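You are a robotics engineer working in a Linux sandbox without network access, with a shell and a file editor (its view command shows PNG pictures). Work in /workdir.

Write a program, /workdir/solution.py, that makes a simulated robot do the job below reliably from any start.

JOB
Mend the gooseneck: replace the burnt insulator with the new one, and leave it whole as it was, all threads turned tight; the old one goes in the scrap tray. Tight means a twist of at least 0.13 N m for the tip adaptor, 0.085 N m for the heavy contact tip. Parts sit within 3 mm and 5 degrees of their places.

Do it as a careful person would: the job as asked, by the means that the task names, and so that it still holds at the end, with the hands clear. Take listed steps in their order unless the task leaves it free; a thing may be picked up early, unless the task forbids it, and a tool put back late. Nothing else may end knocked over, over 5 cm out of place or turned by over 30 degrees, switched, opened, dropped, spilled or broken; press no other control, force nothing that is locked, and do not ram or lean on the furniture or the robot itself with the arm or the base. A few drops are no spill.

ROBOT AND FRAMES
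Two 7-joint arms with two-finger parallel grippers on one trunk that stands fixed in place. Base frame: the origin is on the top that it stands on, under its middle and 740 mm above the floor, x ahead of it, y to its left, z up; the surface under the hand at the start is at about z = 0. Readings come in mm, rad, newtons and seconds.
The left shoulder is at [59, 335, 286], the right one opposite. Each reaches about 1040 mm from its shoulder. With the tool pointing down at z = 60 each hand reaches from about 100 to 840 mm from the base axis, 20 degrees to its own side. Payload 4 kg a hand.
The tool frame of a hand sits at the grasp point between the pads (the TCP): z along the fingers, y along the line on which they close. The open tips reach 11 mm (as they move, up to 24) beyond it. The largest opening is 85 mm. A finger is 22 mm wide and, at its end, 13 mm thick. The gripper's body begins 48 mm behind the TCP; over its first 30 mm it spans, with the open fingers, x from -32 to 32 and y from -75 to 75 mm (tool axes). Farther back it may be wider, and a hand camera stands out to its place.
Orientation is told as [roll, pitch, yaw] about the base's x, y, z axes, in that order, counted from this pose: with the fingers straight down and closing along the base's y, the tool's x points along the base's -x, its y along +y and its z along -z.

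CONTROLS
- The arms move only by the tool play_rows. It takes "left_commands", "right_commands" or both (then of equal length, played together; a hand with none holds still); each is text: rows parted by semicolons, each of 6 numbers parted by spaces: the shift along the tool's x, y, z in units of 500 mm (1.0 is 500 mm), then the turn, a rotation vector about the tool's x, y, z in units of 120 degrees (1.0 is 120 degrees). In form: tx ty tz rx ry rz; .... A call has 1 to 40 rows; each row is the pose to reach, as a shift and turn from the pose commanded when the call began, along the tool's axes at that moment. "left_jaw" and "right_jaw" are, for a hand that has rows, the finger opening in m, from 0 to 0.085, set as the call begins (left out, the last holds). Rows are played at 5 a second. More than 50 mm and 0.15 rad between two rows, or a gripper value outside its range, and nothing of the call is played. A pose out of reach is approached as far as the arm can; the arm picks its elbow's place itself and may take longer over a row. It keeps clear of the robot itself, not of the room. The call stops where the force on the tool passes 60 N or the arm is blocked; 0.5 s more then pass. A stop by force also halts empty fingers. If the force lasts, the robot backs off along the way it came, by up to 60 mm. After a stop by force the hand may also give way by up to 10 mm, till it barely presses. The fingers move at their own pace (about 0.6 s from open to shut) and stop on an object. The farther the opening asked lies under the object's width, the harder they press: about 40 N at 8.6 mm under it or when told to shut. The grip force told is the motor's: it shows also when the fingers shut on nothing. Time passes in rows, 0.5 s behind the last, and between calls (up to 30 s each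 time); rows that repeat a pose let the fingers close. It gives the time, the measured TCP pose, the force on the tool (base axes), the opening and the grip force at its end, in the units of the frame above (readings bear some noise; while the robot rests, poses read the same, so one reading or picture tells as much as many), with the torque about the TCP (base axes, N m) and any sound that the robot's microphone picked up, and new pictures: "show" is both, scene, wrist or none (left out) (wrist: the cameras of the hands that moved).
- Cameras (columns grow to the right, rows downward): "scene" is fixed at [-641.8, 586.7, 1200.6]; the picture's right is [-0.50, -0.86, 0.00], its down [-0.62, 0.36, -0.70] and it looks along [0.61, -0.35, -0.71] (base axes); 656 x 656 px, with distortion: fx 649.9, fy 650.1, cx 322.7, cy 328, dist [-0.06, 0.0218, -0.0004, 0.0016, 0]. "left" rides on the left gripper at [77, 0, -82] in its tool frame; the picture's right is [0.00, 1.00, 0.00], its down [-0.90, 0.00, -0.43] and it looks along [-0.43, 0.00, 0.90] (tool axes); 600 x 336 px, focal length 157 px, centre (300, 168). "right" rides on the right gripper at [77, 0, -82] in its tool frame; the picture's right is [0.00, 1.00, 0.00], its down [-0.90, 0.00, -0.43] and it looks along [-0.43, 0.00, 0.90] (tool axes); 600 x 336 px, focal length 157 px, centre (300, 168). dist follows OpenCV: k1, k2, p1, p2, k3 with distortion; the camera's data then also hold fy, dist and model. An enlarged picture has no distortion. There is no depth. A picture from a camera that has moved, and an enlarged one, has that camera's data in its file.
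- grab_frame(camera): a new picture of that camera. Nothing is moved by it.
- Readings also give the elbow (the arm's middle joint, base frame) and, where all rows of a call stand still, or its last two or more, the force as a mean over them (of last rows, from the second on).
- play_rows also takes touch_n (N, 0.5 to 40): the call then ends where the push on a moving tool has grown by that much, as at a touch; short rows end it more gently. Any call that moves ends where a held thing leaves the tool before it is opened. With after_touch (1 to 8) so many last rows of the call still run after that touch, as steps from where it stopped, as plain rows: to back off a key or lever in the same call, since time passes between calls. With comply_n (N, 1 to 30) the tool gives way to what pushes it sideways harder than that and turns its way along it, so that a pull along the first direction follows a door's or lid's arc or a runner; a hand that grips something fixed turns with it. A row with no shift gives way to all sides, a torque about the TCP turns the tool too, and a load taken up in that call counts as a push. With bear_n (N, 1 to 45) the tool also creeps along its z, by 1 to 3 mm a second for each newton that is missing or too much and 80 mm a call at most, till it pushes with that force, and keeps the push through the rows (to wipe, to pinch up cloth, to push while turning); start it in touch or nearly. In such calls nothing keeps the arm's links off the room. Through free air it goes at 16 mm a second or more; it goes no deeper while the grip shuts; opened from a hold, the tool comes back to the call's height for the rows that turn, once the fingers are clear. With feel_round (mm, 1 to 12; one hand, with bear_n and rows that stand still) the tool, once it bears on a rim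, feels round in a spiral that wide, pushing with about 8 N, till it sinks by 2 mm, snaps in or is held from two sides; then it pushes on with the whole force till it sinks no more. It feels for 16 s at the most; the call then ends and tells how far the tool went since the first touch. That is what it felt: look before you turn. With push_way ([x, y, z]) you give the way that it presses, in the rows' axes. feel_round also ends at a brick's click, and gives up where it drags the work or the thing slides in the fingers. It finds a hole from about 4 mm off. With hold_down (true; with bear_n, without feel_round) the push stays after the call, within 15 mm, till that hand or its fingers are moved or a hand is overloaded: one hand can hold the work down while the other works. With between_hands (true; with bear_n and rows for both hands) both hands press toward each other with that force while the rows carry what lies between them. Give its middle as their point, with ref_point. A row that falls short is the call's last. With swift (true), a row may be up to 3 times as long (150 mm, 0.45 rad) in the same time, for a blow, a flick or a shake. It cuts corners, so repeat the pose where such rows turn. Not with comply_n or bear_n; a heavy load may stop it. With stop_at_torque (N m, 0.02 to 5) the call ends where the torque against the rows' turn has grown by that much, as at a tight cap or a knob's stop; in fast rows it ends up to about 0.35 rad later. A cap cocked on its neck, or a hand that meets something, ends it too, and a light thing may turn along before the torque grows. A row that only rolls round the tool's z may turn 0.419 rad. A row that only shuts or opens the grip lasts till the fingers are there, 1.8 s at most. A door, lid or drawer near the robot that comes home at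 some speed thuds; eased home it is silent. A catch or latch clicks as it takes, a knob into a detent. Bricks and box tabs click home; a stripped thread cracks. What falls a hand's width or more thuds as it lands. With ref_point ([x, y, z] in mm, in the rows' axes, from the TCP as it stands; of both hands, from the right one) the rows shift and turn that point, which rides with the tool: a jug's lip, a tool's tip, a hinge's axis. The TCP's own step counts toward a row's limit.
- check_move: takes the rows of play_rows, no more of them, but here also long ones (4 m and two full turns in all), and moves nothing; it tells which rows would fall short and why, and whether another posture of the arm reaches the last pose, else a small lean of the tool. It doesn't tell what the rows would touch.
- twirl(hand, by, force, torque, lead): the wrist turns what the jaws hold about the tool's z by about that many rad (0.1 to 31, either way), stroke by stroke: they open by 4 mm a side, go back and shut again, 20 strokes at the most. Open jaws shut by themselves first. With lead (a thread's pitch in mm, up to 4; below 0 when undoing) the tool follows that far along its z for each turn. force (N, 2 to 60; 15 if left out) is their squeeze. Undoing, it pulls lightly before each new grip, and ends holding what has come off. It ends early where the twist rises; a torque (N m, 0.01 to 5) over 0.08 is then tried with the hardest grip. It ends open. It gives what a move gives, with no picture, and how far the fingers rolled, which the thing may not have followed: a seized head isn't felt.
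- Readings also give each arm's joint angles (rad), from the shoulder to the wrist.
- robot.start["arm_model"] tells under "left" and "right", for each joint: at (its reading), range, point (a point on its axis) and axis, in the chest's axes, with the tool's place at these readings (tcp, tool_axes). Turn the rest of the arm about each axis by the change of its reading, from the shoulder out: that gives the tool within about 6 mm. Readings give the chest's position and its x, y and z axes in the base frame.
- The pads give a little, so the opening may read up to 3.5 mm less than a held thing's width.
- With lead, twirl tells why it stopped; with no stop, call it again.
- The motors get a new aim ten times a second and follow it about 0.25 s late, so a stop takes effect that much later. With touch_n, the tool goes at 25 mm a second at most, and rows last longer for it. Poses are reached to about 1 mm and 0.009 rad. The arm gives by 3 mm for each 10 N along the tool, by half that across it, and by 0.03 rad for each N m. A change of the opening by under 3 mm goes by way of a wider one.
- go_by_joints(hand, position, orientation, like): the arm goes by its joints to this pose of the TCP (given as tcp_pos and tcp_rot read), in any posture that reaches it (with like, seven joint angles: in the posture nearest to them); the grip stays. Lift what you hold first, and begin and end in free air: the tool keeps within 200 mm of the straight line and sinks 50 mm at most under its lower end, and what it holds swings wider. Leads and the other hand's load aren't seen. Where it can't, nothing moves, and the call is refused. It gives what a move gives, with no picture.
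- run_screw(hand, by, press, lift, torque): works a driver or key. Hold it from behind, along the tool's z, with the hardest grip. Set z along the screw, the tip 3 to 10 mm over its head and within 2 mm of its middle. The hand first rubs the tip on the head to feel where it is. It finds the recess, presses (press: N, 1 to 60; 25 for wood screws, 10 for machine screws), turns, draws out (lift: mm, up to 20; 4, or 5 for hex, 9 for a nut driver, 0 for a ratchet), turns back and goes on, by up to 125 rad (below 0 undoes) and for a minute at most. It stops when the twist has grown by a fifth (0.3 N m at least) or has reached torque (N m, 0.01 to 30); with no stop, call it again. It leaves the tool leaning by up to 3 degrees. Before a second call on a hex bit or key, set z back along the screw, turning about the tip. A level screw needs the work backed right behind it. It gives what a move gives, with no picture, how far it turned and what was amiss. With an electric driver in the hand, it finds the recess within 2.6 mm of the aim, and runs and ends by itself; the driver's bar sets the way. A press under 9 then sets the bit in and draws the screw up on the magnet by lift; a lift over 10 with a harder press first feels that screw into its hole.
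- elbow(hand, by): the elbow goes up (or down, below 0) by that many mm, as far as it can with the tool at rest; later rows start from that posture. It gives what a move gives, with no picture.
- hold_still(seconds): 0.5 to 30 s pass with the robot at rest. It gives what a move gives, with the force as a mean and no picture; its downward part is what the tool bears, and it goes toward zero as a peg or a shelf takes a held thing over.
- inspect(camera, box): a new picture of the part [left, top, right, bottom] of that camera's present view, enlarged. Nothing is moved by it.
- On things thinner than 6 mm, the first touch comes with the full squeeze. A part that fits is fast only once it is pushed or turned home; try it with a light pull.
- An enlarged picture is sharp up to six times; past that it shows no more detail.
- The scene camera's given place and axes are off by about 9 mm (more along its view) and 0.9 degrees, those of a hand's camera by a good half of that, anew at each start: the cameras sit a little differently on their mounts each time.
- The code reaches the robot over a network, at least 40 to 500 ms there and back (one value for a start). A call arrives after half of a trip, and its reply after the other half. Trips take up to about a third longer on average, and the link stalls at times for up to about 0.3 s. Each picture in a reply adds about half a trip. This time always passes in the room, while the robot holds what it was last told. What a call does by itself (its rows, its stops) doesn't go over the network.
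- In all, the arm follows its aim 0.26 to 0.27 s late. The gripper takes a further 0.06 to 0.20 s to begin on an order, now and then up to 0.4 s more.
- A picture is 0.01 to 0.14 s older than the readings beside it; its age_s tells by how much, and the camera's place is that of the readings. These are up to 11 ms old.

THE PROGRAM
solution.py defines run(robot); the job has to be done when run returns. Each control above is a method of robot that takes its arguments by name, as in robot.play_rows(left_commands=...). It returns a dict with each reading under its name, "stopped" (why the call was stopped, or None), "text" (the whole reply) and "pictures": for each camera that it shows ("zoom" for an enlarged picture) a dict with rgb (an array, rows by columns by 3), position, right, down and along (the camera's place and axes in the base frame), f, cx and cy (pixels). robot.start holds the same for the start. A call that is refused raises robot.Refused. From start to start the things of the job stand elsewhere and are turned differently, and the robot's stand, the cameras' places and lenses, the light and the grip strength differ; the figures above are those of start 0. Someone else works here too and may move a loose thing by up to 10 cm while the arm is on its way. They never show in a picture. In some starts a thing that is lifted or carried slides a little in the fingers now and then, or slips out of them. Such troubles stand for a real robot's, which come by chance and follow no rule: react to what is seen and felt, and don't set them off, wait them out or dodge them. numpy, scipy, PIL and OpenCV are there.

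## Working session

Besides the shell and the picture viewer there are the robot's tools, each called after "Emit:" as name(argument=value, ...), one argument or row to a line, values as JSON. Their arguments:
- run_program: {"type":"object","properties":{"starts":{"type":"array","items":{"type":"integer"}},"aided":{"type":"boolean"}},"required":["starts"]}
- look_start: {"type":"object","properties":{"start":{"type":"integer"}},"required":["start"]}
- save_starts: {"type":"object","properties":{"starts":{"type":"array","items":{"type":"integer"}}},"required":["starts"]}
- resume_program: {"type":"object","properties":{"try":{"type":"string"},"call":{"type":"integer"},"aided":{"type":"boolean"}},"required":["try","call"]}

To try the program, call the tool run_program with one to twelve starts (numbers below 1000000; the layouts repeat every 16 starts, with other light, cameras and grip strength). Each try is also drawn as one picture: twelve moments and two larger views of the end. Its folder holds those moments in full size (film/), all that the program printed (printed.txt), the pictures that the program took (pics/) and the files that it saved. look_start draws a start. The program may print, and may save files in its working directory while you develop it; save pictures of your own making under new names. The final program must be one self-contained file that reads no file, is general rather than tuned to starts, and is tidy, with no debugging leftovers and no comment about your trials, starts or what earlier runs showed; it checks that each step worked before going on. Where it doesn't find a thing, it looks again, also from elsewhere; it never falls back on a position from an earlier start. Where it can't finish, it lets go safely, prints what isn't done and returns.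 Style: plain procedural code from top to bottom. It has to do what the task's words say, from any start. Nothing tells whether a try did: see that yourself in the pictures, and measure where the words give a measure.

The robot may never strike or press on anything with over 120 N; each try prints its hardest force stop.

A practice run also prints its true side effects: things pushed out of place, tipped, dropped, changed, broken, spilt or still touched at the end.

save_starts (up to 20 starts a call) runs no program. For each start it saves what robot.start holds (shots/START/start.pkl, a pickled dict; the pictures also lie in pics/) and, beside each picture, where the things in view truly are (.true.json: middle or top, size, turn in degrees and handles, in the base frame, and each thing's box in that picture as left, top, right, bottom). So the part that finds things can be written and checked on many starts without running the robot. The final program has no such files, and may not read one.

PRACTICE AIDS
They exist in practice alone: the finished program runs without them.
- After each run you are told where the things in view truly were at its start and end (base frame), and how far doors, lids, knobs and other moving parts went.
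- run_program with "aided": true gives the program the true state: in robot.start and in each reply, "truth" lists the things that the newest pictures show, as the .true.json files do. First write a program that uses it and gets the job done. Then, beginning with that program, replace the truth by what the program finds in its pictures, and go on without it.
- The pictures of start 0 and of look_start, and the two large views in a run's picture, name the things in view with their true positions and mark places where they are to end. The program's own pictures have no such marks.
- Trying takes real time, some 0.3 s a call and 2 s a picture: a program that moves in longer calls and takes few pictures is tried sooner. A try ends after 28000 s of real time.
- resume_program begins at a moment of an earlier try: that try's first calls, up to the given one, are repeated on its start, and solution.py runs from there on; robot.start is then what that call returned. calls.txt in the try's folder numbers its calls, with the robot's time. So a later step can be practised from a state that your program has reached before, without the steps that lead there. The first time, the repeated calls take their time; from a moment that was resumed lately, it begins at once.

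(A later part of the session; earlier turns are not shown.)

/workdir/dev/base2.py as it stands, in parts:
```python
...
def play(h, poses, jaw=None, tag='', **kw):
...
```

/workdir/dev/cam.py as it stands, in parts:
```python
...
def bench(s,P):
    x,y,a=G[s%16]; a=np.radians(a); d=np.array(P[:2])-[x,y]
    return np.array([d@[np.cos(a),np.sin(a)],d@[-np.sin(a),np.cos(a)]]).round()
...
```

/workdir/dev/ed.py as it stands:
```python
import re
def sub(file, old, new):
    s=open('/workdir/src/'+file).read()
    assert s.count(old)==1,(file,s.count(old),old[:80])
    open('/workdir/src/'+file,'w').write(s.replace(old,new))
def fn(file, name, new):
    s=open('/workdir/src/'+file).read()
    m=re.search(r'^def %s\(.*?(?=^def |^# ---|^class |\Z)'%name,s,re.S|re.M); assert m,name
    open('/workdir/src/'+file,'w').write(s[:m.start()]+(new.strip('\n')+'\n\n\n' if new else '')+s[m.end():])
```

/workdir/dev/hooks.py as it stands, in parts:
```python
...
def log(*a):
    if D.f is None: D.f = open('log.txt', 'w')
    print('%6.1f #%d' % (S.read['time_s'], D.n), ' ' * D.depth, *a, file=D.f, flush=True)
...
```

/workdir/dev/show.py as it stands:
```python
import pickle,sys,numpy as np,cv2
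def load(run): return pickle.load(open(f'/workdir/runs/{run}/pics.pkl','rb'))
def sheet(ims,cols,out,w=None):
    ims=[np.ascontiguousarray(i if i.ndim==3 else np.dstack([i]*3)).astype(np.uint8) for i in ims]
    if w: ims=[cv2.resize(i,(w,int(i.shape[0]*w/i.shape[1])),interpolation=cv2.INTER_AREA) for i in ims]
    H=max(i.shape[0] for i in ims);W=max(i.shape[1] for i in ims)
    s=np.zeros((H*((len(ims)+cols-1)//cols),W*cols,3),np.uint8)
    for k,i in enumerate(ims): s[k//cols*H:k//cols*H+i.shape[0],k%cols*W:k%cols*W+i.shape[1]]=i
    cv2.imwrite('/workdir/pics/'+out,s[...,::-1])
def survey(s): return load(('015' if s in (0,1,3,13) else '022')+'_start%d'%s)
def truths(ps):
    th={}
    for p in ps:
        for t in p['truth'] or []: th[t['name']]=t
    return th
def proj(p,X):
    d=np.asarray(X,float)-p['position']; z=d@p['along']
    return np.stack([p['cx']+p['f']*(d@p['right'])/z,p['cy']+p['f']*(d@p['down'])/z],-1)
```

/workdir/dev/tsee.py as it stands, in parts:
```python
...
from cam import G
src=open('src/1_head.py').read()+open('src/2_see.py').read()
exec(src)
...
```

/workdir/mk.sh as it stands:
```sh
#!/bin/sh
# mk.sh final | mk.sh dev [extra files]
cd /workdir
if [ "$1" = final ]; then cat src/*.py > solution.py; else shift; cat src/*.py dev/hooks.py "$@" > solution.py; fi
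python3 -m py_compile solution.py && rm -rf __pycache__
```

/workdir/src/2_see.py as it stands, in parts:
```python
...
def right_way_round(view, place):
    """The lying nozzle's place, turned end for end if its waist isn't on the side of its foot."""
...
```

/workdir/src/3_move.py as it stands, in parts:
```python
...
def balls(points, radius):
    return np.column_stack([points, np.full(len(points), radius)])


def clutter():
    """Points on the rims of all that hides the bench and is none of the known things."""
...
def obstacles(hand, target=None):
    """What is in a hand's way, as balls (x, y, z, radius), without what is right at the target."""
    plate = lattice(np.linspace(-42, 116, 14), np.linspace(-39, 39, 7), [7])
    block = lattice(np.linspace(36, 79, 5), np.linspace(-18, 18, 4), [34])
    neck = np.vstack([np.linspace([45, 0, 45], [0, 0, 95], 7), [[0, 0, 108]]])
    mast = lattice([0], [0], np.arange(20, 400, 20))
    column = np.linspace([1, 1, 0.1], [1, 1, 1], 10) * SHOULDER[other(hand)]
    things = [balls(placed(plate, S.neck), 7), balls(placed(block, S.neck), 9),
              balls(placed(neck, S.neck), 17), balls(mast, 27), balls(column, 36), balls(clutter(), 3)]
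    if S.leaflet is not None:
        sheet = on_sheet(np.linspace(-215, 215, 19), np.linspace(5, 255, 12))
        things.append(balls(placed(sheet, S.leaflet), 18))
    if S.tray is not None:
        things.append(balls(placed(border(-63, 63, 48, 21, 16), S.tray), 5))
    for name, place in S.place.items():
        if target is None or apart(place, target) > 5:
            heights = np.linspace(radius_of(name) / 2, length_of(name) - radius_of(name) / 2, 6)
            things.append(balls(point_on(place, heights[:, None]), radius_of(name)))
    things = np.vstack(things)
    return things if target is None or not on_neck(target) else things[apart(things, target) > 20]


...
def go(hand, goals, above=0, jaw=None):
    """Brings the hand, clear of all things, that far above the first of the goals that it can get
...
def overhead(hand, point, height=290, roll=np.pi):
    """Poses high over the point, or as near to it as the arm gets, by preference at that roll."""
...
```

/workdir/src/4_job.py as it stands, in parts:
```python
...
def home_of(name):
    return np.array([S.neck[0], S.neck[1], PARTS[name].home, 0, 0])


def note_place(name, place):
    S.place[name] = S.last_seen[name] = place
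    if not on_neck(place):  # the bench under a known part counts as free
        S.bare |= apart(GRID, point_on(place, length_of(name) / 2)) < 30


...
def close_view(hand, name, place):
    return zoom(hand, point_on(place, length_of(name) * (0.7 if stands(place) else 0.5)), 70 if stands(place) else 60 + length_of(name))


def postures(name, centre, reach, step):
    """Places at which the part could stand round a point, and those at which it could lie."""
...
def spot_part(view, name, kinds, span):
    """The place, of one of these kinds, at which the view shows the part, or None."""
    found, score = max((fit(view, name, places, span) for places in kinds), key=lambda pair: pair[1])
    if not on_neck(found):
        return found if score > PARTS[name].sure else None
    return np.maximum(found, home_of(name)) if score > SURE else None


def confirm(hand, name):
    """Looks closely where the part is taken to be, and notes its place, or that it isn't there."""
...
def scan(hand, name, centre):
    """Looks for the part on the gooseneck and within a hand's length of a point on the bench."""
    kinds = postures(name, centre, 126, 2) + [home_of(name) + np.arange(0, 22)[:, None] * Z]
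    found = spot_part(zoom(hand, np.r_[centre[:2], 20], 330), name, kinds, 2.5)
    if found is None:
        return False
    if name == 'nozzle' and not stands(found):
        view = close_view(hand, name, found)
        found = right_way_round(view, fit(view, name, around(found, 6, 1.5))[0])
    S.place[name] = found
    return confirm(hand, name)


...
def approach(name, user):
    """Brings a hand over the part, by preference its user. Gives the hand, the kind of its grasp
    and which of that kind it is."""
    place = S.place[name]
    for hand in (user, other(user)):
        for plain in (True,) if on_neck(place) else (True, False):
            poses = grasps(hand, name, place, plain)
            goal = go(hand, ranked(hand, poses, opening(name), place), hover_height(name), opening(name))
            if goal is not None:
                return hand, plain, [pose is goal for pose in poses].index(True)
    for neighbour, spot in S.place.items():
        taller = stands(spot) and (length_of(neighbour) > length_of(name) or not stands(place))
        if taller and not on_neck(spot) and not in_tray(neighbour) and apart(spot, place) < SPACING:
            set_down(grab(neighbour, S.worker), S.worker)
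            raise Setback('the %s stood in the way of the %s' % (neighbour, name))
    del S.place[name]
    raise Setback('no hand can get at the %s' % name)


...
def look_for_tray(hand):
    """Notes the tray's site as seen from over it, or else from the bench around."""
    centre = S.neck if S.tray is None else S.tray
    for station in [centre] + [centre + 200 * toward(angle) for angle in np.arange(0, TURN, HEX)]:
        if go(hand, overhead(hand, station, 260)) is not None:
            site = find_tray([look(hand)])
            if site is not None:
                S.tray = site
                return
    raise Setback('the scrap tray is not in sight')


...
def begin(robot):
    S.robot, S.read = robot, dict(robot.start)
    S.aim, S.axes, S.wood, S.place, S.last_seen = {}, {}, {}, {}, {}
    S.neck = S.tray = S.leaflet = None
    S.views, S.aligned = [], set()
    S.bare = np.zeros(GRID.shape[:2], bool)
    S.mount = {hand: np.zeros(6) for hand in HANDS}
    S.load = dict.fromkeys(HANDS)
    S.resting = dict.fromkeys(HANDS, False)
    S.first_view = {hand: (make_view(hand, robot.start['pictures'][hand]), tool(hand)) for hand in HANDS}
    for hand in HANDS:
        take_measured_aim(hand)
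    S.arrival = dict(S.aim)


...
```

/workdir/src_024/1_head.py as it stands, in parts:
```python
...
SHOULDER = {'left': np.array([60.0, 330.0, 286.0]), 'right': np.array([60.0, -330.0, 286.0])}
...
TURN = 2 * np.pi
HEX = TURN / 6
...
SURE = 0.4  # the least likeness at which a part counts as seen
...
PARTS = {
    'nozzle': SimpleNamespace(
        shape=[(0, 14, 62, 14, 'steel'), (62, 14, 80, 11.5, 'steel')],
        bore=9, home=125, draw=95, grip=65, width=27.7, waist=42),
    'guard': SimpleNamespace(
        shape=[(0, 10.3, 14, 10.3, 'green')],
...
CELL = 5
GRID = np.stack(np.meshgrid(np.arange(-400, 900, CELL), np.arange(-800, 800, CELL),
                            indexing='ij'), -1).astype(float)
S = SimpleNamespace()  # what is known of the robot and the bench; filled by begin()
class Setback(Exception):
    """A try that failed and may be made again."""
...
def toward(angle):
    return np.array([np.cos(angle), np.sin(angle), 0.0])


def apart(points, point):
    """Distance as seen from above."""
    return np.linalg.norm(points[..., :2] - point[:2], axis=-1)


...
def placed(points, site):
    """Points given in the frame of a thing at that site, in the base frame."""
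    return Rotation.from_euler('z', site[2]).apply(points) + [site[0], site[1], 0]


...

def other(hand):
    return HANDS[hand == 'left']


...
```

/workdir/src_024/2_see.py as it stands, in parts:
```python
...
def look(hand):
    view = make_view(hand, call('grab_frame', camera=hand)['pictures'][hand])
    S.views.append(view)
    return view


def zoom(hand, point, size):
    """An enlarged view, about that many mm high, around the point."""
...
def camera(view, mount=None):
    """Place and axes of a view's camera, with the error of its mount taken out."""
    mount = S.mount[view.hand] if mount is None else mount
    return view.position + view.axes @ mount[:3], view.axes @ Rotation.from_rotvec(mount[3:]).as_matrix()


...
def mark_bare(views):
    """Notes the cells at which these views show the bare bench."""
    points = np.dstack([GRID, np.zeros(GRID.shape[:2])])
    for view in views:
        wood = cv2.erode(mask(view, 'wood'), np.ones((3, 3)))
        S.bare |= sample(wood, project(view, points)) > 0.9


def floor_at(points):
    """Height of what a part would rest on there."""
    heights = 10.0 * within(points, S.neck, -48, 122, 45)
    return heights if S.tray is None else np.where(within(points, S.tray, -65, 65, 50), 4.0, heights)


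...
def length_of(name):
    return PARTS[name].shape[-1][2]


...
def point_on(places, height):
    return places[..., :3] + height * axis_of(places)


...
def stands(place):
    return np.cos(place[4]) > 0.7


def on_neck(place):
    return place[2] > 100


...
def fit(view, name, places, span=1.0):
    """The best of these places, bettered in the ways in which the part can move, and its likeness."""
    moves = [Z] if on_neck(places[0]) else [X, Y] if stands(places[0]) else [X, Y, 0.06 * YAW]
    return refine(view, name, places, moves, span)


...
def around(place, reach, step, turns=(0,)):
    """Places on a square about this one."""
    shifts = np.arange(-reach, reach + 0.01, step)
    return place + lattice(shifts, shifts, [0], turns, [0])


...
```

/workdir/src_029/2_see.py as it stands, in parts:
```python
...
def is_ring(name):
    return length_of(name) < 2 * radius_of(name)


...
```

```bash
cd /workdir && cat > /tmp/e.py <<'EOF'
exec(open('dev/ed.py').read())
sub('2_see.py', '''def floor_at(points):''', '''def bench_near(point, distance):
    return S.bare[apart(GRID, point) < distance].any()


def floor_at(points):''')
sub('4_job.py', '''    if found is None:
        return False
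    if name == 'nozzle' and''', '''    if found is None or not (floor_at(found) or bench_near(found, 30)):
        return False
    if name == 'nozzle' and''')
fn('4_job.py', 'search', '''def with_neighbours(point):
    """The point, and six round it so far off that scans there adjoin."""
    points = [point[:3]] + [point[:3] + 200 * toward(angle) for angle in HEX * np.arange(6)]
    return [point for point in points if bench_near(point, 110)]


def search(name):
    """Looks for the part round where it was last seen, from several sides, and then from farther off."""
    last = S.last_seen[name]
    stations = [(last, roll) for roll in (np.pi, 1.6, 4.7)]
    stations += [(point, np.pi) for point in with_neighbours(last)[1:]]
    for station, roll in stations:
        hands = sorted((S.worker, other(S.worker)), key=lambda hand: apart(station, SHOULDER[hand]) > 800)
        for hand in hands:
            if go(hand, overhead(hand, station, 290, roll), jaw=85) is not None:
                mark_bare([look(hand)])
                if any(scan(hand, name, centre) for centre in with_neighbours(station)):
                    return
                break
    raise Setback('the %s is not to be seen' % name)
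''')
sub('4_job.py', '''    for station in [centre] + [centre + 200 * toward(angle) for angle in np.arange(0, TURN, HEX)]:
''', '''    for station in with_neighbours(centre):
''')
sub('3_move.py', '''    column = np.linspace([1, 1, 0.1], [1, 1, 1], 10) * SHOULDER[other(hand)]
    things = [balls(placed(plate, S.neck), 7), balls(placed(block, S.neck), 9),
              balls(placed(neck, S.neck), 17), balls(mast, 27), balls(column, 36), balls(clutter(), 3)]
''', '''    column = np.linspace([1, 1, 0], [1, 1, 1], 13) * SHOULDER[other(hand)]
    things = [balls(placed(plate, S.neck), 7), balls(placed(block, S.neck), 9),
              balls(placed(neck, S.neck), 17), balls(mast, 27), balls(column[:3], 46),
              balls(column[3:], 36), balls(clutter(), 3)]
''')
EOF
python3 /tmp/e.py; cat > dev/fp.py <<'EOF'

# ---- false-positive survey (practice only)
def _survey():
    hand = S.worker
    keep = dict(S.place)
    for station, roll in [(S.neck, np.pi), (S.neck, 1.6)] + [(p, np.pi) for p in with_neighbours(np.r_[S.neck[:2], 0])[1:]]:
        if go(hand, overhead(hand, station, 290, roll), jaw=85) is None: continue
        mark_bare([look(hand)])
        for centre in with_neighbours(np.r_[station[:2], 0]):
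            view = zoom(hand, np.r_[centre[:2], 20], 330)
            for name in PARTS:
                found, score = max((fit(view, name, places, 2.5) for places in postures(name, centre, 126, 2)), key=lambda p: p[1])
                if score > PARTS[name].sure:
                    ok = bool(floor_at(found) or bench_near(found, 30))
                    S.place[name] = found
                    conf = confirm(hand, name) if ok else None
                    log('FP', name, '%.2f' % score, found.round(1), 'bench', ok, 'confirm', conf, 'eye', camera(view)[0].round())
                    S.place = dict(keep)
    raise SystemExit
def take_off(name): _survey()
EOF
./mk.sh dev dev/fp.py
```

```text
(no output)
```

Emit:
run_program(
  starts=[5,0,10,9],
  aided=true,
)

```text
start 5: the program ran to its end; ended at 568 s after 316 calls; force stops 0; side effects: none; picture: runs/037_start5/film.png
truly, at the start (base frame, mm): insulator middle [306.0, -204.0, 8.0], turned -3.0 degrees; heavy contact tip middle [203.0, -285.0, 182.0], turned -45.0 degrees; push-on nozzle middle [203.0, -285.0, 165.0], turned -45.0 degrees; scrap top [518.0, -395.0, 4.0], turned -16.0 degrees; leaflet middle [371.0, 20.0, 133.0], turned -40.0 degrees; inlet guide middle [337.0, -547.0, 20.0], turned -47.0 degrees; scrap tray middle [518.0, -395.0, 13.0], turned -16.0 degrees; grooved drive roll middle [493.0, -221.0, 10.0], turned -51.0 degrees
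truly, at the end (base frame, mm): insulator middle [306.0, -204.0, 8.0], turned -3.0 degrees; heavy contact tip middle [203.0, -285.0, 182.0], turned -45.0 degrees; push-on nozzle middle [203.0, -285.0, 165.0], turned -45.0 degrees; scrap top [518.0, -395.0, 4.0], turned -16.0 degrees; grooved drive roll middle [493.0, -221.0, 10.0], turned -51.0 degrees; inlet guide middle [337.0, -547.0, 20.0], turned -47.0 degrees; leaflet middle [371.0, 20.0, 133.0], turned -40.0 degrees; scrap tray middle [518.0, -395.0, 13.0], turned -16.0 degrees

start 0: the program ran to its end; ended at 505 s after 273 calls; force stops 0; side effects: none; picture: runs/037_start0/film.png
truly, at the start (base frame, mm): insulator middle [153.0, 58.0, 8.0], turned -95.0 degrees; push-on nozzle middle [42.0, 155.0, 165.0], turned -90.0 degrees; scrap top [82.0, -179.0, 4.0], turned -124.0 degrees; leaflet middle [272.0, 398.0, 133.0], turned -78.0 degrees
truly, at the end (base frame, mm): insulator middle [153.0, 58.0, 8.0], turned -95.0 degrees; heavy contact tip middle [42.0, 155.0, 182.0], turned -90.0 degrees; push-on nozzle middle [42.0, 155.0, 165.0], turned -90.0 degrees; scrap top [82.0, -179.0, 4.0], turned -124.0 degrees; grooved drive roll middle [292.0, -5.0, 10.0], turned -96.0 degrees; scrap tray middle [82.0, -179.0, 13.0], turned -124.0 degrees; inlet guide middle [-48.0, -125.0, 20.0], turned -92.0 degrees

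start 10: the program ran to its end; ended at 542 s after 294 calls; force stops 0; side effects: none; picture: runs/037_start10/film.png
truly, at the start (base frame, mm): insulator middle [31.0, 159.0, 8.0], turned -153.0 degrees; heavy contact tip middle [210.0, 292.0, 182.0], turned -135.0 degrees; push-on nozzle middle [210.0, 292.0, 165.0], turned -135.0 degrees; scrap top [142.0, 45.0, 4.0], turned -135.0 degrees; leaflet middle [555.0, 228.0, 133.0], turned -142.0 degrees; grooved drive roll middle [274.0, 2.0, 10.0], turned -141.0 degrees; scrap tray middle [142.0, 45.0, 13.0], turned -135.0 degrees
truly, at the end (base frame, mm): insulator middle [31.0, 159.0, 8.0], turned -153.0 degrees; heavy contact tip middle [210.0, 292.0, 182.0], turned -135.0 degrees; push-on nozzle middle [210.0, 292.0, 165.0], turned -135.0 degrees; scrap top [142.0, 45.0, 4.0], turned -135.0 degrees; grooved drive roll middle [274.0, 2.0, 10.0], turned -141.0 degrees; leaflet middle [555.0, 228.0, 133.0], turned -142.0 degrees; scrap tray middle [142.0, 45.0, 13.0], turned -135.0 degrees

start 9: the program ran to its end; ended at 514 s after 229 calls; force stops 0; side effects: none; picture: runs/037_start9/film.png
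truly, at the start (base frame, mm): insulator middle [64.0, -121.0, 8.0], turned -170.0 degrees; push-on nozzle middle [158.0, -155.0, 165.0], turned 90.0 degrees; scrap top [96.0, 177.0, 4.0], turned 56.0 degrees; inlet guide middle [248.0, 125.0, 20.0], turned 88.0 degrees
truly, at the end (base frame, mm): insulator middle [64.0, -121.0, 8.0], turned -170.0 degrees; push-on nozzle middle [158.0, -155.0, 165.0], turned 90.0 degrees; scrap top [96.0, 177.0, 4.0], turned 56.0 degrees
```

```bash
cd /workdir && for r in 5 0 10 9; do echo "== $r: $(grep -c 'refine _ guard _ \[2\] 2.5' runs/037_start$r/log.txt) tiles"; grep " FP " runs/037_start$r/log.txt | sed -E 's/ +/ /g' | cut -c1-150 | grep -v "FP new insulator"; grep " FP new" runs/037_start$r/log.txt | sed -E 's/ +/ /g' | awk '{printf "%s(%s,%s)%s ", $6, $7,$8, $(NF-4)}'; echo; done
```

```text
== 5: 42 tiles
 65.6 #54 FP head 0.52 [ 189.3 -223.8 0. 0. 0. ] bench True confirm True eye [ 220. -362. 378.]
 65.6 #55 FP burnt insulator 0.80 [ 186.7 -210.1 10.5 1.8 1.6] bench True confirm True eye [ 220. -362. 378.]
 65.6 #58 FP nozzle 0.58 [ 411.8 -130.9 14. 5.6 1.6] bench True confirm True eye [ 220. -362. 378.]
 65.6 #60 FP nozzle 0.65 [458.8 -21.7 14. 2.4 1.6] bench False confirm None eye [ 220. -362. 378.]
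 65.6 #61 FP head 0.43 [ 190.1 -223.6 0. 0. 0. ] bench True confirm True eye [ 220. -362. 378.]
 65.6 #62 FP burnt insulator 0.71 [ 184.6 -201.1 0. 0. 0. ] bench True confirm True eye [ 220. -362. 378.]
 65.6 #65 FP head 0.46 [ 190.3 -228.1 10. 0. 0. ] bench True confirm False eye [ 220. -362. 378.]
 65.6 #66 FP burnt insulator 0.71 [ 184.6 -201.1 0. 0. 0. ] bench True confirm True eye [ 220. -362. 378.]
 149.6 #74 FP head 0.43 [ 261.1 -261.3 0. 0. 0. ] bench True confirm False eye [ 128. -314. 377.]
 149.6 #75 FP burnt insulator 0.62 [ 276.4 -261.2 10.5 1.1 1.6] bench True confirm False eye [ 128. -314. 377.]
 149.6 #78 FP nozzle 0.59 [ 571.9 -398.5 18. 3. 1.6] bench True confirm False eye [ 128. -314. 377.]
 149.6 #79 FP burnt insulator 0.58 [ 275.1 -260.3 10.5 0.9 1.6] bench True confirm False eye [ 128. -314. 377.]
 231.5 #93 FP nozzle 0.59 [375.3 -50.1 0. 0. 0. ] bench False confirm None eye [ 414. -308. 378.]
 231.5 #97 FP burnt insulator 0.55 [ 160. -286.5 20.5 1.2 1.6] bench True confirm False eye [ 414. -308. 378.]
 308.1 #104 FP nozzle 0.57 [356.6 14.1 14. 5.4 1.6] bench False confirm None eye [ 341. -181. 376.]
 308.1 #107 FP guard 0.75 [301.1 131.9 10.3 1.2 1.6] bench False confirm None eye [ 341. -181. 376.]
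 308.1 #108 FP guard 0.79 [309.7 133.1 10.3 2.4 1.6] bench False confirm None eye [ 341. -181. 376.]
 308.1 #110 FP nozzle 0.57 [-57.4 30. 14. 5.8 1.6] bench True confirm True eye [ 341. -181. 376.]
 308.1 #112 FP head 0.41 [ 312.6 -197.3 0. 0. 0. ] bench True confirm False eye [ 341. -181. 376.]
 308.1 #113 FP burnt insulator 0.50 [ 176.1 -307.1 20.5 0.1 1.6] bench True confirm False eye [ 341. -181. 376.]
 390.2 #121 FP nozzle 0.60 [458.6 -39.6 14. 2.3 1.6] bench False confirm None eye [ 109. -192. 377.]
 390.2 #124 FP nozzle 0.71 [335.9 229. 14. 4.2 1.6] bench True confirm True eye [ 109. -192. 377.]
 499.1 #308 FP nozzle 0.59 [ 411.8 -131.2 14. 5.6 1.6] bench True confirm True eye [ 273. -368. 378.]
 499.1 #311 FP head 0.45 [ 104.6 -135.4 9.2 5. 1.6] bench True confirm False eye [ 273. -368. 378.]
 499.1 #312 FP burnt insulator 0.61 [ 118.7 -184.4 10.5 -0.2 1.6] bench True confirm True eye [ 273. -368. 378.]
0.96([,306.3)eye 0.96([,306.3)eye 0.95([,306.3)eye 0.95([,305.8)eye 0.95([,305.6)eye 0.91([,305.1)eye 0.93([,307.1)eye 0.93([,307.1)eye 0.95([,307.3)eye 0.95([,306.6)eye 0.95([,306.6)eye 0.96([,306.6)eye 0.94([,305.8)eye 0.95([,306.1)eye 0.96([,306.3)eye 0.96([,306.6)eye 
== 0: 38 tiles
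 61.8 #54 FP burnt insulator 0.61 [42. 63.3 20.5 0.9 1.6] bench True confirm False eye [ 36. 237. 370.]
 61.8 #61 FP nozzle 0.71 [-199.8 -180.3 14. 1.1 1.6] bench False confirm None eye [ 36. 237. 370.]
 61.8 #62 FP burnt insulator 0.63 [53.1 66. 20.5 2.4 1.6] bench True confirm False eye [ 36. 237. 370.]
 61.8 #64 FP burnt insulator 0.64 [52.8 65.4 20.5 2.4 1.6] bench True confirm False eye [ 36. 237. 370.]
 138.3 #70 FP head 0.45 [-25. 139.1 0. 0. 0. ] bench True confirm False eye [123. 173. 371.]
 138.3 #71 FP burnt insulator 0.55 [-56.5 134.2 10.5 0. 1.6] bench True confirm False eye [123. 173. 371.]
 138.3 #78 FP head 0.44 [-24.7 139.3 0. 0. 0. ] bench True confirm False eye [123. 173. 370.]
 138.3 #79 FP burnt insulator 0.58 [-48. 125.6 10.5 1.6 1.6] bench True confirm False eye [123. 173. 370.]
 138.3 #80 FP nozzle 0.63 [-214.9 -173.6 14. 0.8 1.6] bench False confirm None eye [123. 173. 370.]
 222.4 #92 FP nozzle 0.62 [ 95.3 192.9 24. 3.1 1.6] bench True confirm False eye [270. 233. 370.]
 222.4 #93 FP burnt insulator 0.62 [-17.5 122.9 10.5 1.2 1.6] bench True confirm False eye [270. 233. 370.]
 317.2 #242 FP nozzle 0.60 [298.3 443.9 14. 3.4 1.6] bench False confirm None eye [-135. 335. 369.]
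 317.2 #247 FP nozzle 0.63 [138.2 -5.7 14. 2.2 1.6] bench True confirm True eye [-135. 336. 369.]
 317.2 #248 FP burnt insulator 0.50 [ 85. 101.7 10.5 1. 1.6] bench True confirm False eye [-135. 336. 369.]
 439.2 #269 FP burnt insulator 0.53 [ 23.6 156. 20.5 2.1 1.6] bench True confirm False eye [160. 63. 371.]
0.93([152.8,58.1)eye 0.92([152.8,57.8)eye 0.92([153.,57.4)eye 0.94([152.3,57.3)True 0.95([152.3,57.6)True 0.95([152.3,57.4)True 0.92([153.3,57.8)True 0.95([153.3,57.3)True 0.92([153.,57.6)True 0.93([152.5,58.6)True 0.93([152.,57.1)True 0.93([152.3,57.1)True 0.93([152.3,57.1)True 
== 10: 42 tiles
 60.3 #54 FP head 0.45 [197.6 236.7 10. 0. 0. ] bench True confirm False eye [225. 364. 368.]
 60.3 #55 FP burnt insulator 0.86 [188. 211.7 20.5 0.8 1.6] bench True confirm True eye [225. 364. 368.]
 60.3 #62 FP head 0.41 [197.3 236.5 10. 0. 0. ] bench True confirm False eye [225. 364. 368.]
 60.3 #63 FP burnt insulator 0.81 [187.4 212.9 20.5 0.7 1.6] bench True confirm True eye [225. 364. 368.]
 60.3 #66 FP nozzle 0.64 [414.7 -43.4 14. 2. 1.6] bench True confirm True eye [225. 364. 368.]
 60.3 #67 FP burnt insulator 0.79 [199.4 212.5 20.5 2.3 1.6] bench True confirm True eye [225. 364. 368.]
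 140.2 #72 FP head 0.45 [150.6 295.5 0. 0. 0. ] bench True confirm False eye [284. 287. 367.]
 140.2 #73 FP burnt insulator 0.66 [137.2 299. 10.5 3.3 1.6] bench True confirm True eye [284. 287. 367.]
 140.2 #76 FP nozzle 0.62 [-51.8 568.9 14. 5.6 1.6] bench False confirm None eye [284. 287. 367.]
 140.2 #78 FP burnt insulator 0.61 [128.3 295.5 0. 0. 0. ] bench True confirm True eye [284. 287. 367.]
 220.8 #87 FP nozzle 0.61 [407.9 403.2 14. 3.8 1.6] bench True confirm True eye [412. 301. 367.]
 220.8 #89 FP guard 0.66 [651.8 196. 10.3 0.9 1.6] bench True confirm True eye [412. 301. 367.]
 220.8 #92 FP nozzle 0.60 [408.2 402.9 14. 3.8 1.6] bench True confirm True eye [412. 301. 367.]
 220.8 #94 FP burnt insulator 0.54 [165.8 276.7 20.5 1.6 1.6] bench True confirm False eye [412. 301. 367.]
 220.8 #97 FP nozzle 0.59 [463.6 190.4 14. 0.6 1.6] bench True confirm True eye [412. 301. 367.]
 297.8 #103 FP nozzle 0.58 [621.2 391.7 14. 3.8 1.6] bench True confirm False eye [275. 362. 367.]
 297.8 #108 FP burnt insulator 0.66 [143.7 210.8 20.5 2.2 1.6] bench True confirm True eye [275. 362. 367.]
 297.8 #110 FP nozzle 0.60 [502.3 182.4 14. 0.6 1.6] bench True confirm False eye [275. 362. 367.]
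 397.9 #280 FP nozzle 0.68 [ 362.7 -192.6 14. 2.1 1.6] bench True confirm True eye [118. 193. 369.]
 478.8 #288 FP nozzle 0.57 [270. 282.1 24. 2.3 1.6] bench True confirm False eye [345. 184. 369.]
 478.8 #289 FP burnt insulator 0.52 [178.8 298.2 20.5 1.7 1.6] bench True confirm False eye [345. 184. 369.]
 478.8 #291 FP nozzle 0.60 [-47.3 3.3 14. 0.4 1.6] bench True confirm True eye [345. 184. 369.]
0.93([,29.6)True 0.97([,28.8)True 0.92([,30.8)True 0.94([,30.6)True 0.94([,28.8)True 0.95([,28.8)True 0.95([,29.1)True 0.91([,27.6)True 
== 9: 39 tiles
 62.3 #53 FP burnt insulator 0.71 [152.6 -82. 20.5 2.4 1.6] bench True confirm True eye [ 170. -232. 364.]
 62.3 #57 FP burnt insulator 0.69 [153.4 -81.4 20.5 2.5 1.6] bench True confirm True eye [ 170. -232. 364.]
 62.3 #59 FP burnt insulator 0.69 [152.7 -81.9 20.5 2.5 1.6] bench True confirm True eye [ 170. -232. 364.]
 138.5 #70 FP burnt insulator 0.50 [ 239.7 -127.6 0. 0. 0. ] bench True confirm False eye [ 86. -179. 365.]
 219.4 #83 FP nozzle 0.62 [ -4.2 -40.7 14. 5.9 1.6] bench True confirm True eye [ 398. -222. 364.]
 219.4 #84 FP burnt insulator 0.53 [ 89.2 -149.1 10.5 1.6 1.6] bench True confirm False eye [ 398. -222. 364.]
 348.8 #103 FP nozzle 0.57 [-135.6 -163.6 14. 4.6 1.6] bench False confirm None eye [ -60. -229. 361.]
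 348.8 #106 FP burnt insulator 0.60 [ 210.9 -137.6 10.5 1.1 1.6] bench True confirm False eye [ -60. -229. 361.]
 348.8 #111 FP nozzle 0.57 [-136.7 -163.5 14. 4.6 1.6] bench False confirm None eye [ -60. -229. 361.]
 348.8 #111 FP burnt insulator 0.60 [-350.7 -214.9 10.5 0.9 1.6] bench False confirm None eye [ -60. -229. 361.]
 348.8 #112 FP nozzle 0.57 [-135.6 -163.8 14. 4.6 1.6] bench False confirm None eye [ -60. -229. 361.]
 348.8 #112 FP guard 0.64 [-263. -321.6 10.3 0. 1.6] bench False confirm None eye [ -60. -229. 361.]
0.96([,62.5)eye 0.96([,62.5)eye 0.95([,63.5)eye 0.96([,63.2)eye 0.93([,62.7)True 0.90([,64.7)eye 0.92([,63.2)eye 0.55([,71.2)eye 0.96([,59.7)eye 
```

```bash
cd /workdir && grep -hE "refine _ nozzle _ \[3\].*tilt (8|9)[0-9]" runs/03[0-5]*/log.txt | sed -E 's/ +/ /g' | awk '{print $9,$11}' | sort | uniq -c | tr '\n' ';'; echo; grep -hE "refine _ head _ \[3\].*tilt (8|9)[0-9]" runs/03[0-5]*/log.txt | sed -E 's/ +/ /g' | awk '{print $9,$11}' | sort | uniq -c | tr '\n' ';'; grep -n "spot_part\|scan(" src/*.py; cat dev/rv.py
```

```text
      1 1.0 0.28;      1 1.0 0.70;      1 1.0 0.73;      2 1.0 0.81;      1 1.0 0.84;      3 1.0 0.87;      2 1.0 0.90;      1 1.0 0.91;      1 2.5 0.43;      4 2.5 0.45;      1 2.5 0.46;      1 2.5 0.47;      1 2.5 0.65;      2 2.5 0.70;      1 2.5 0.71;      2 2.5 0.87;      1 2.5 0.88;      1 2.5 0.89;
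      1 1.0 0.64;      3 1.0 0.65;      1 1.0 0.66;      1 1.0 0.68;      2 1.0 0.69;      3 1.0 0.70;      1 1.0 0.71;      2 1.0 0.72;      1 1.0 0.74;      1 1.0 0.79;      1 1.0 0.80;      1 2.5 0.69;      1 2.5 0.71;      1 2.5 0.72;      3 2.5 0.73;      1 2.5 0.78;      2 2.5 0.79;      1 2.5 0.85;src/4_job.py:34:def spot_part(view, name, kinds, span):
src/4_job.py:51:    found = spot_part(close_view(hand, name, place), name, kinds, 1.0)
src/4_job.py:57:def scan(hand, name, centre):
src/4_job.py:60:    found = spot_part(zoom(hand, np.r_[centre[:2], 20], 330), name, kinds, 2.5)
src/4_job.py:86:                if any(scan(hand, name, centre) for centre in with_neighbours(station)):
import sys,time; sys.path.insert(0,'/workdir/dev')
from show import *
import glob
exec(''.join(open(f).read() for f in sorted(glob.glob('/workdir/src/*.py'))))
np.set_printoptions(precision=2,suppress=True,linewidth=200)
TN = {'nozzle': 'push-on nozzle', 'guard': 'spatter guard', 'head': 'heavy contact tip', 'burnt insulator': 'burnt insulator', 'new insulator': 'insulator'}
def pics(run):
    ps=load(run)
    for p in ps: p['rgb']=cv2.imdecode(p['jpg'],1)
    return ps
def use(p):
    S.mount={p['hand']:p['mount']}; S.wood={p['hand']:p['wood']}; S.neck=p['neck']; S.tray=p['tray']
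    return make_view(p['hand'],p)
def outline(view,name,place):
    points = contour(name, stands(place))
    height, radius, angle = (np.array([p[k] for p in points])[:, None] for k in range(3))
    axis=axis_of(place); sight=camera(view)[0]-point_on(place,length_of(name)/2); facing=sight@axis
    near=unit(sight-facing*axis)*(1 if facing>0 else -1)
    return project(view,place[:3]+height*axis+radius*(np.cos(angle)*near+np.sin(angle)*np.cross(axis,near)))
def drawn(p,fits=None,text=''):
    v=use(p); im=p['rgb'].copy()
    fits=p.get('fits',[]) if fits is None else fits
    if fits:
        name,place,score=max(fits,key=lambda f:f[2]); text+=' %.2f'%score
        for u in outline(v,name,place): cv2.circle(im,tuple(int(x) for x in u.round()),2,(0,255,255),-1)
    cv2.putText(im,'#%d %s%s'%(p['n'],p['stage'][:22],text),(4,22),0,0.7,(255,255,0),2)
    return im
def true_of(p,name):
    for t in p['truth'] or []:
        if t['name']==TN.get(name,name): return t
if __name__=='__main__':
    ps=pics(sys.argv[1]); a,b=(int(sys.argv[2]),int(sys.argv[3])) if len(sys.argv)>3 else (0,1e9)
    sel=[p for p in ps if a<=p['n']<=b and (p['f']>160 or len(sys.argv)>4)]
    print(len(sel),[p['rgb'].shape for p in sel][:3])
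    sheet([drawn(p) for p in sel],6 if len(sel)>8 else 4,'v.png',w=320 if len(sel)>8 else 480)
```

```bash
cd /workdir && cat > /tmp/e.py <<'EOF'
exec(open('dev/ed.py').read())
fn('2_see.py', 'bench_near', '')
fn('4_job.py', 'spot_part', '''def spot_part(view, name, kinds, span):
    """The best place of these kinds for the part in the view, and by how much it is like enough."""
    fits = [fit(view, name, places, span) for places in kinds if len(places)]
    found, score = max(fits, key=lambda pair: pair[1])
    if on_neck(found):
        return np.maximum(found, home_of(name)), score - SURE
    return found, score - PARTS[name].sure
''')
sub('4_job.py', '''    found = spot_part(close_view(hand, name, place), name, kinds, 1.0)
    if found is not None:
        note_place(name, found)
    return found is not None
''', '''    found, margin = spot_part(close_view(hand, name, place), name, kinds, 1.0)
    if margin > 0:
        note_place(name, found)
    return margin > 0
''')
fn('4_job.py', 'with_neighbours', '')
fn('4_job.py', 'scan', '''def with_neighbours(point):
    """The point, and those of six round it that are near the bare bench."""
    points = [point[:3] + 200 * toward(angle) for angle in HEX * np.arange(6)]
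    return [point[:3]] + [point for point in points if S.bare[apart(GRID, point) < 110].any()]


def open_bench(hand, name, eye):
    """The cells at which a lost part may be found: on the bench, plate or tray, not behind one of
    the known things as seen from the eye, and not where a search was misled before."""
    cells = cv2.dilate(S.bare.astype(np.uint8), np.ones((7, 7) if is_ring(name) else (1, 1)))
    cells |= floor_at(GRID) > 0
    things = obstacles(hand)
    for ball in things[(things[:, 3] >= 9) & (things[:, 2] < eye[2] - 60)]:
        scale = (eye[2] - 10) / (eye[2] - ball[2])
        cells &= apart(GRID, eye + scale * (ball[:3] - eye)) > scale * (ball[3] + 3)
    for point in S.followed:
        cells &= apart(GRID, point) > 25
    return cells > 0


def scan(hand, name, station):
    """Looks for the part on the gooseneck and on the bench round a point."""
    view = look(hand)
    mark_bare([view])
    cells, finds = open_bench(hand, name, view.position), []
    for centre in with_neighbours(station):
        kinds = [places[cells[cell_of(point_on(places, length_of(name) / 2))]]
                 for places in postures(name, centre, 126, 2)]
        kinds.append(home_of(name) + np.arange(0, 22)[:, None] * Z)
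        finds.append(spot_part(zoom(hand, np.r_[centre[:2], 20], 330), name, kinds, 2.5))
    found, margin = max(finds, key=lambda pair: pair[1])
    if margin <= 0:
        return False
    if name == 'nozzle' and not stands(found):
        view = close_view(hand, name, found)
        found = right_way_round(view, fit(view, name, around(found, 6, 1.5))[0])
    S.place[name] = found
    return confirm(hand, name)
''')
sub('4_job.py', '''                mark_bare([look(hand)])
                if any(scan(hand, name, centre) for centre in with_neighbours(station)):
                    return
                break
''', '''                if scan(hand, name, station):
                    S.followed.append(point_on(S.place[name], length_of(name) / 2))
                    return
                break
    S.followed = []
''')
sub('4_job.py', '''    del S.place[name]
    play(hand, rows_along''', '''    del S.place[name]
    S.followed = []
    play(hand, rows_along''')
sub('4_job.py', "S.views, S.aligned = [], set()", "S.views, S.followed, S.aligned = [], [], set()")
sub('1_head.py', '''def other(hand):''', '''def cell_of(points):
    """Indices into the grid over the bench."""
    cells = np.round((points[:, :2] - GRID[0, 0]) / CELL).astype(int)
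    return tuple(np.clip(cells, 0, np.subtract(GRID.shape[:2], 1)).T)


def other(hand):''')
EOF
python3 /tmp/e.py; cat > dev/fp.py <<'EOF'

# ---- false-positive survey (practice only)
def _survey():
    hand = S.worker
    keep = dict(S.place); bare = S.bare.copy()
    _zoom = globals()['zoom']; cache = {}
    def cz(hand, point, size):
        k = (tuple(S.aim[hand].round(2)), tuple(point.round(1)), size)
        if k not in cache: cache[k] = _zoom(hand, point, size)
        return cache[k]
    globals()['zoom'] = cz
    for station, roll in [(S.neck, np.pi), (S.neck, 1.6)] + [(p, np.pi) for p in with_neighbours(np.r_[S.neck[:2], 0])[1:]]:
        if go(hand, overhead(hand, station, 290, roll), jaw=85) is None: continue
        for name in ('nozzle', 'guard', 'head', 'burnt insulator'):
            _home = globals()['home_of']
            globals()['home_of'] = lambda n: np.array([2000., 2000, 125, 0, 0])
            ok = scan(hand, name, np.r_[station[:2], 0])
            globals()['home_of'] = _home
            if ok: log('FP', name, S.place[name].round(1), 'eye', S.aim[hand].round())
            S.place = dict(keep); S.bare = bare.copy()
        cache.clear()
    raise SystemExit
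def take_off(name): _survey()
EOF
./mk.sh dev dev/fp.py
```

```text
(no output)
```

Emit:
run_program(
  starts=[5,0,10,9],
  aided=true,
)

```text
start 5: the program ran to its end; ended at 483 s after 300 calls; force stops 0; side effects: none; picture: runs/038_start5/film.png
truly, at the start (base frame, mm): insulator middle [306.0, -204.0, 8.0], turned -3.0 degrees; heavy contact tip middle [203.0, -285.0, 182.0], turned -45.0 degrees; push-on nozzle middle [203.0, -285.0, 165.0], turned -45.0 degrees; scrap top [518.0, -395.0, 4.0], turned -16.0 degrees; leaflet middle [371.0, 20.0, 133.0], turned -40.0 degrees; inlet guide middle [337.0, -547.0, 20.0], turned -47.0 degrees; scrap tray middle [518.0, -395.0, 13.0], turned -16.0 degrees; grooved drive roll middle [493.0, -221.0, 10.0], turned -51.0 degrees
truly, at the end (base frame, mm): insulator middle [306.0, -204.0, 8.0], turned -3.0 degrees; spatter guard middle [203.0, -285.0, 178.0], turned -45.0 degrees; heavy contact tip middle [203.0, -285.0, 182.0], turned -45.0 degrees; push-on nozzle middle [203.0, -285.0, 165.0], turned -45.0 degrees; scrap top [518.0, -395.0, 4.0], turned -16.0 degrees; grooved drive roll middle [493.0, -221.0, 10.0], turned -51.0 degrees; inlet guide middle [337.0, -547.0, 20.0], turned -47.0 degrees; leaflet middle [371.0, 20.0, 133.0], turned -40.0 degrees; scrap tray middle [518.0, -395.0, 13.0], turned -16.0 degrees

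start 0: the program ran to its end; ended at 430 s after 272 calls; force stops 0; side effects: none; picture: runs/038_start0/film.png
truly, at the start (base frame, mm): insulator middle [153.0, 58.0, 8.0], turned -95.0 degrees; push-on nozzle middle [42.0, 155.0, 165.0], turned -90.0 degrees; scrap top [82.0, -179.0, 4.0], turned -124.0 degrees; leaflet middle [272.0, 398.0, 133.0], turned -78.0 degrees
truly, at the end (base frame, mm): insulator middle [153.0, 58.0, 8.0], turned -95.0 degrees; heavy contact tip middle [42.0, 155.0, 182.0], turned -90.0 degrees; push-on nozzle middle [42.0, 155.0, 165.0], turned -90.0 degrees; scrap top [82.0, -179.0, 4.0], turned -124.0 degrees; grooved drive roll middle [292.0, -5.0, 10.0], turned -96.0 degrees; scrap tray middle [82.0, -179.0, 13.0], turned -124.0 degrees; inlet guide middle [-48.0, -125.0, 20.0], turned -92.0 degrees

start 10: the program ran to its end; ended at 451 s after 287 calls; force stops 0; side effects: none; picture: runs/038_start10/film.png
truly, at the start (base frame, mm): insulator middle [31.0, 159.0, 8.0], turned -153.0 degrees; heavy contact tip middle [210.0, 292.0, 182.0], turned -135.0 degrees; push-on nozzle middle [210.0, 292.0, 165.0], turned -135.0 degrees; scrap top [142.0, 45.0, 4.0], turned -135.0 degrees; leaflet middle [555.0, 228.0, 133.0], turned -142.0 degrees; grooved drive roll middle [274.0, 2.0, 10.0], turned -141.0 degrees; scrap tray middle [142.0, 45.0, 13.0], turned -135.0 degrees
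truly, at the end (base frame, mm): insulator middle [31.0, 159.0, 8.0], turned -153.0 degrees; heavy contact tip middle [210.0, 292.0, 182.0], turned -135.0 degrees; push-on nozzle middle [210.0, 292.0, 165.0], turned -135.0 degrees; scrap top [142.0, 45.0, 4.0], turned -135.0 degrees; grooved drive roll middle [274.0, 2.0, 10.0], turned -141.0 degrees; leaflet middle [555.0, 228.0, 133.0], turned -142.0 degrees; scrap tray middle [142.0, 45.0, 13.0], turned -135.0 degrees

start 9: the program ran to its end; ended at 439 s after 238 calls; force stops 0; side effects: none; picture: runs/038_start9/film.png
truly, at the start (base frame, mm): insulator middle [64.0, -121.0, 8.0], turned -170.0 degrees; push-on nozzle middle [158.0, -155.0, 165.0], turned 90.0 degrees; scrap top [96.0, 177.0, 4.0], turned 56.0 degrees; inlet guide middle [248.0, 125.0, 20.0], turned 88.0 degrees
truly, at the end (base frame, mm): insulator middle [64.0, -121.0, 8.0], turned -170.0 degrees; push-on nozzle middle [158.0, -155.0, 165.0], turned 90.0 degrees; scrap top [96.0, 177.0, 4.0], turned 56.0 degrees
```

```bash
cd /workdir; for r in 5 0 10 9; do echo "== $r: $(grep -c 'refine _ guard _ \[2\] 2.5' runs/038_start$r/log.txt) tiles"; grep -B1 " FP " runs/038_start$r/log.txt | sed -E 's/ +/ /g; s/T\(.*//' | cut -c1-150; done
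```

```text
== 5: 42 tiles
== 0: 37 tiles
 258.4 #241 = refine _ nozzle _ [3] 1.0 -> 0.57 mid [136.31 -2.47 14. ] [5.36 1.57] 
 258.4 #241 FP nozzle [112.3 29.5 14. 5.4 1.6] eye [-55. 310. 290. 6. 0.]
== 10: 42 tiles
 328.2 #269 = refine _ nozzle _ [3] 1.0 -> 0.58 mid [ 350.87 -176.55 14. ] [5.28 1.57] 
 328.2 #269 FP nozzle [ 329.3 -142.9 14. 5.3 1.6] eye [110. 119. 290. 5. 0.]
--
 400.9 #284 = refine _ nozzle _ [3] 1.0 -> 0.57 mid [242.65 310.24 24. ] [5.52 1.57] 
 400.9 #284 FP nozzle [213.7 337.8 24. 5.5 1.6] eye [310. 119. 290. 4. 0.]
== 9: 38 tiles
 187.9 #84 = refine _ nozzle _ [3] 1.0 -> 0.58 mid [ 18.46 -48.88 14. ] [8.99 1.57] 
 187.9 #84 FP nozzle [ 54.7 -65.9 14. 9. 1.6] eye [ 359. -155. 290. 2. 0.]
--
 235.0 #98 = refine _ nozzle _ [3] 1.0 -> 0.59 mid [-86.29 117.57 14. ] [9.02 1.57] 
 235.0 #98 FP nozzle [-49.6 101.7 14. 9. 1.6] eye [259. 18. 290. 2. 0.]
```

```bash
cd /workdir && python3 - <<'EOF'
import re,glob,collections,numpy as np
res=collections.defaultdict(list)
for f in glob.glob('runs/03[0-5]*/log.txt')+glob.glob('runs/02[6-9]*/log.txt'):
    for l in open(f):
        m=re.search(r'refine _ ([a-z ]+) _ \[(\d)\] ([\d.]*) ?-> ([\d.]+) mid \[([^\]]*)\].*T\(\[([^\]]*)\] tilt (\d+).*@(\d+)\)',l)
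        if not m: continue
        n=int(re.search(r'#(\d+)',l).group(1))
        if n!=int(m.group(8)): continue
        mid=np.array(m.group(5).split(),float); t=np.array(m.group(6).split(','),float); tilt=int(m.group(7))
        lying=45<tilt<135
        if np.linalg.norm(mid-t)<5 and (m.group(2)=='3')==lying:
            res[m.group(1),m.group(2),m.group(3)].append(float(m.group(4)))
for k in sorted(res): v=np.sort(res[k]); print(k,len(v),v[:5],np.median(v))
EOF
```

```text
('burnt insulator', '1', '1.0') 53 [0.61 0.83 0.84 0.86 0.86] 0.94
('burnt insulator', '2', '') 10 [0.9  0.91 0.92 0.93 0.93] 0.93
('burnt insulator', '2', '1.0') 59 [0.72 0.83 0.83 0.83 0.84] 0.94
('burnt insulator', '2', '2.5') 1 [0.84] 0.84
('guard', '1', '1.0') 108 [0.43 0.53 0.54 0.56 0.56] 0.69
('guard', '1', '2.5') 2 [0.6 0.7] 0.6499999999999999
('guard', '2', '1.0') 108 [0.77 0.79 0.8  0.82 0.85] 0.91
('guard', '2', '2.5') 4 [0.83 0.84 0.86 0.86] 0.85
('guard', '3', '1.0') 4 [0.78 0.84 0.86 0.87] 0.85
('guard', '3', '2.5') 1 [0.75] 0.75
('head', '1', '1.0') 262 [0.45 0.46 0.48 0.49 0.49] 0.59
('head', '2', '1.0') 113 [0.46 0.52 0.52 0.56 0.56] 0.66
('head', '2', '2.5') 1 [0.5] 0.5
('head', '3', '1.0') 12 [0.64 0.65 0.65 0.65 0.66] 0.69
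('head', '3', '2.5') 11 [0.69 0.78 0.78 0.78 0.78] 0.78
('new insulator', '1', '1.0') 47 [0.64 0.75 0.78 0.78 0.81] 0.89
('new insulator', '2', '1.0') 103 [0.9  0.92 0.94 0.94 0.94] 0.96
('new insulator', '2', '2.5') 16 [0.93 0.94 0.95 0.96 0.96] 0.96
('new insulator', '3', '1.0') 7 [0.93 0.94 0.95 0.96 0.96] 0.96
('new insulator', '3', '2.5') 2 [0.87 0.88] 0.875
('nozzle', '1', '1.0') 107 [0.53 0.56 0.67 0.69 0.69] 0.88
('nozzle', '1', '2.5') 1 [0.82] 0.82
('nozzle', '2', '') 504 [0.43 0.43 0.46 0.47 0.48] 0.84
('nozzle', '2', '1.0') 114 [0.59 0.6  0.62 0.63 0.63] 0.86
('nozzle', '2', '2.5') 1 [0.95] 0.95
('nozzle', '3', '1.0') 40 [0.25 0.26 0.35 0.35 0.35] 0.36
('nozzle', '3', '2.5') 43 [0.45 0.45 0.45 0.49 0.5 ] 0.62
```

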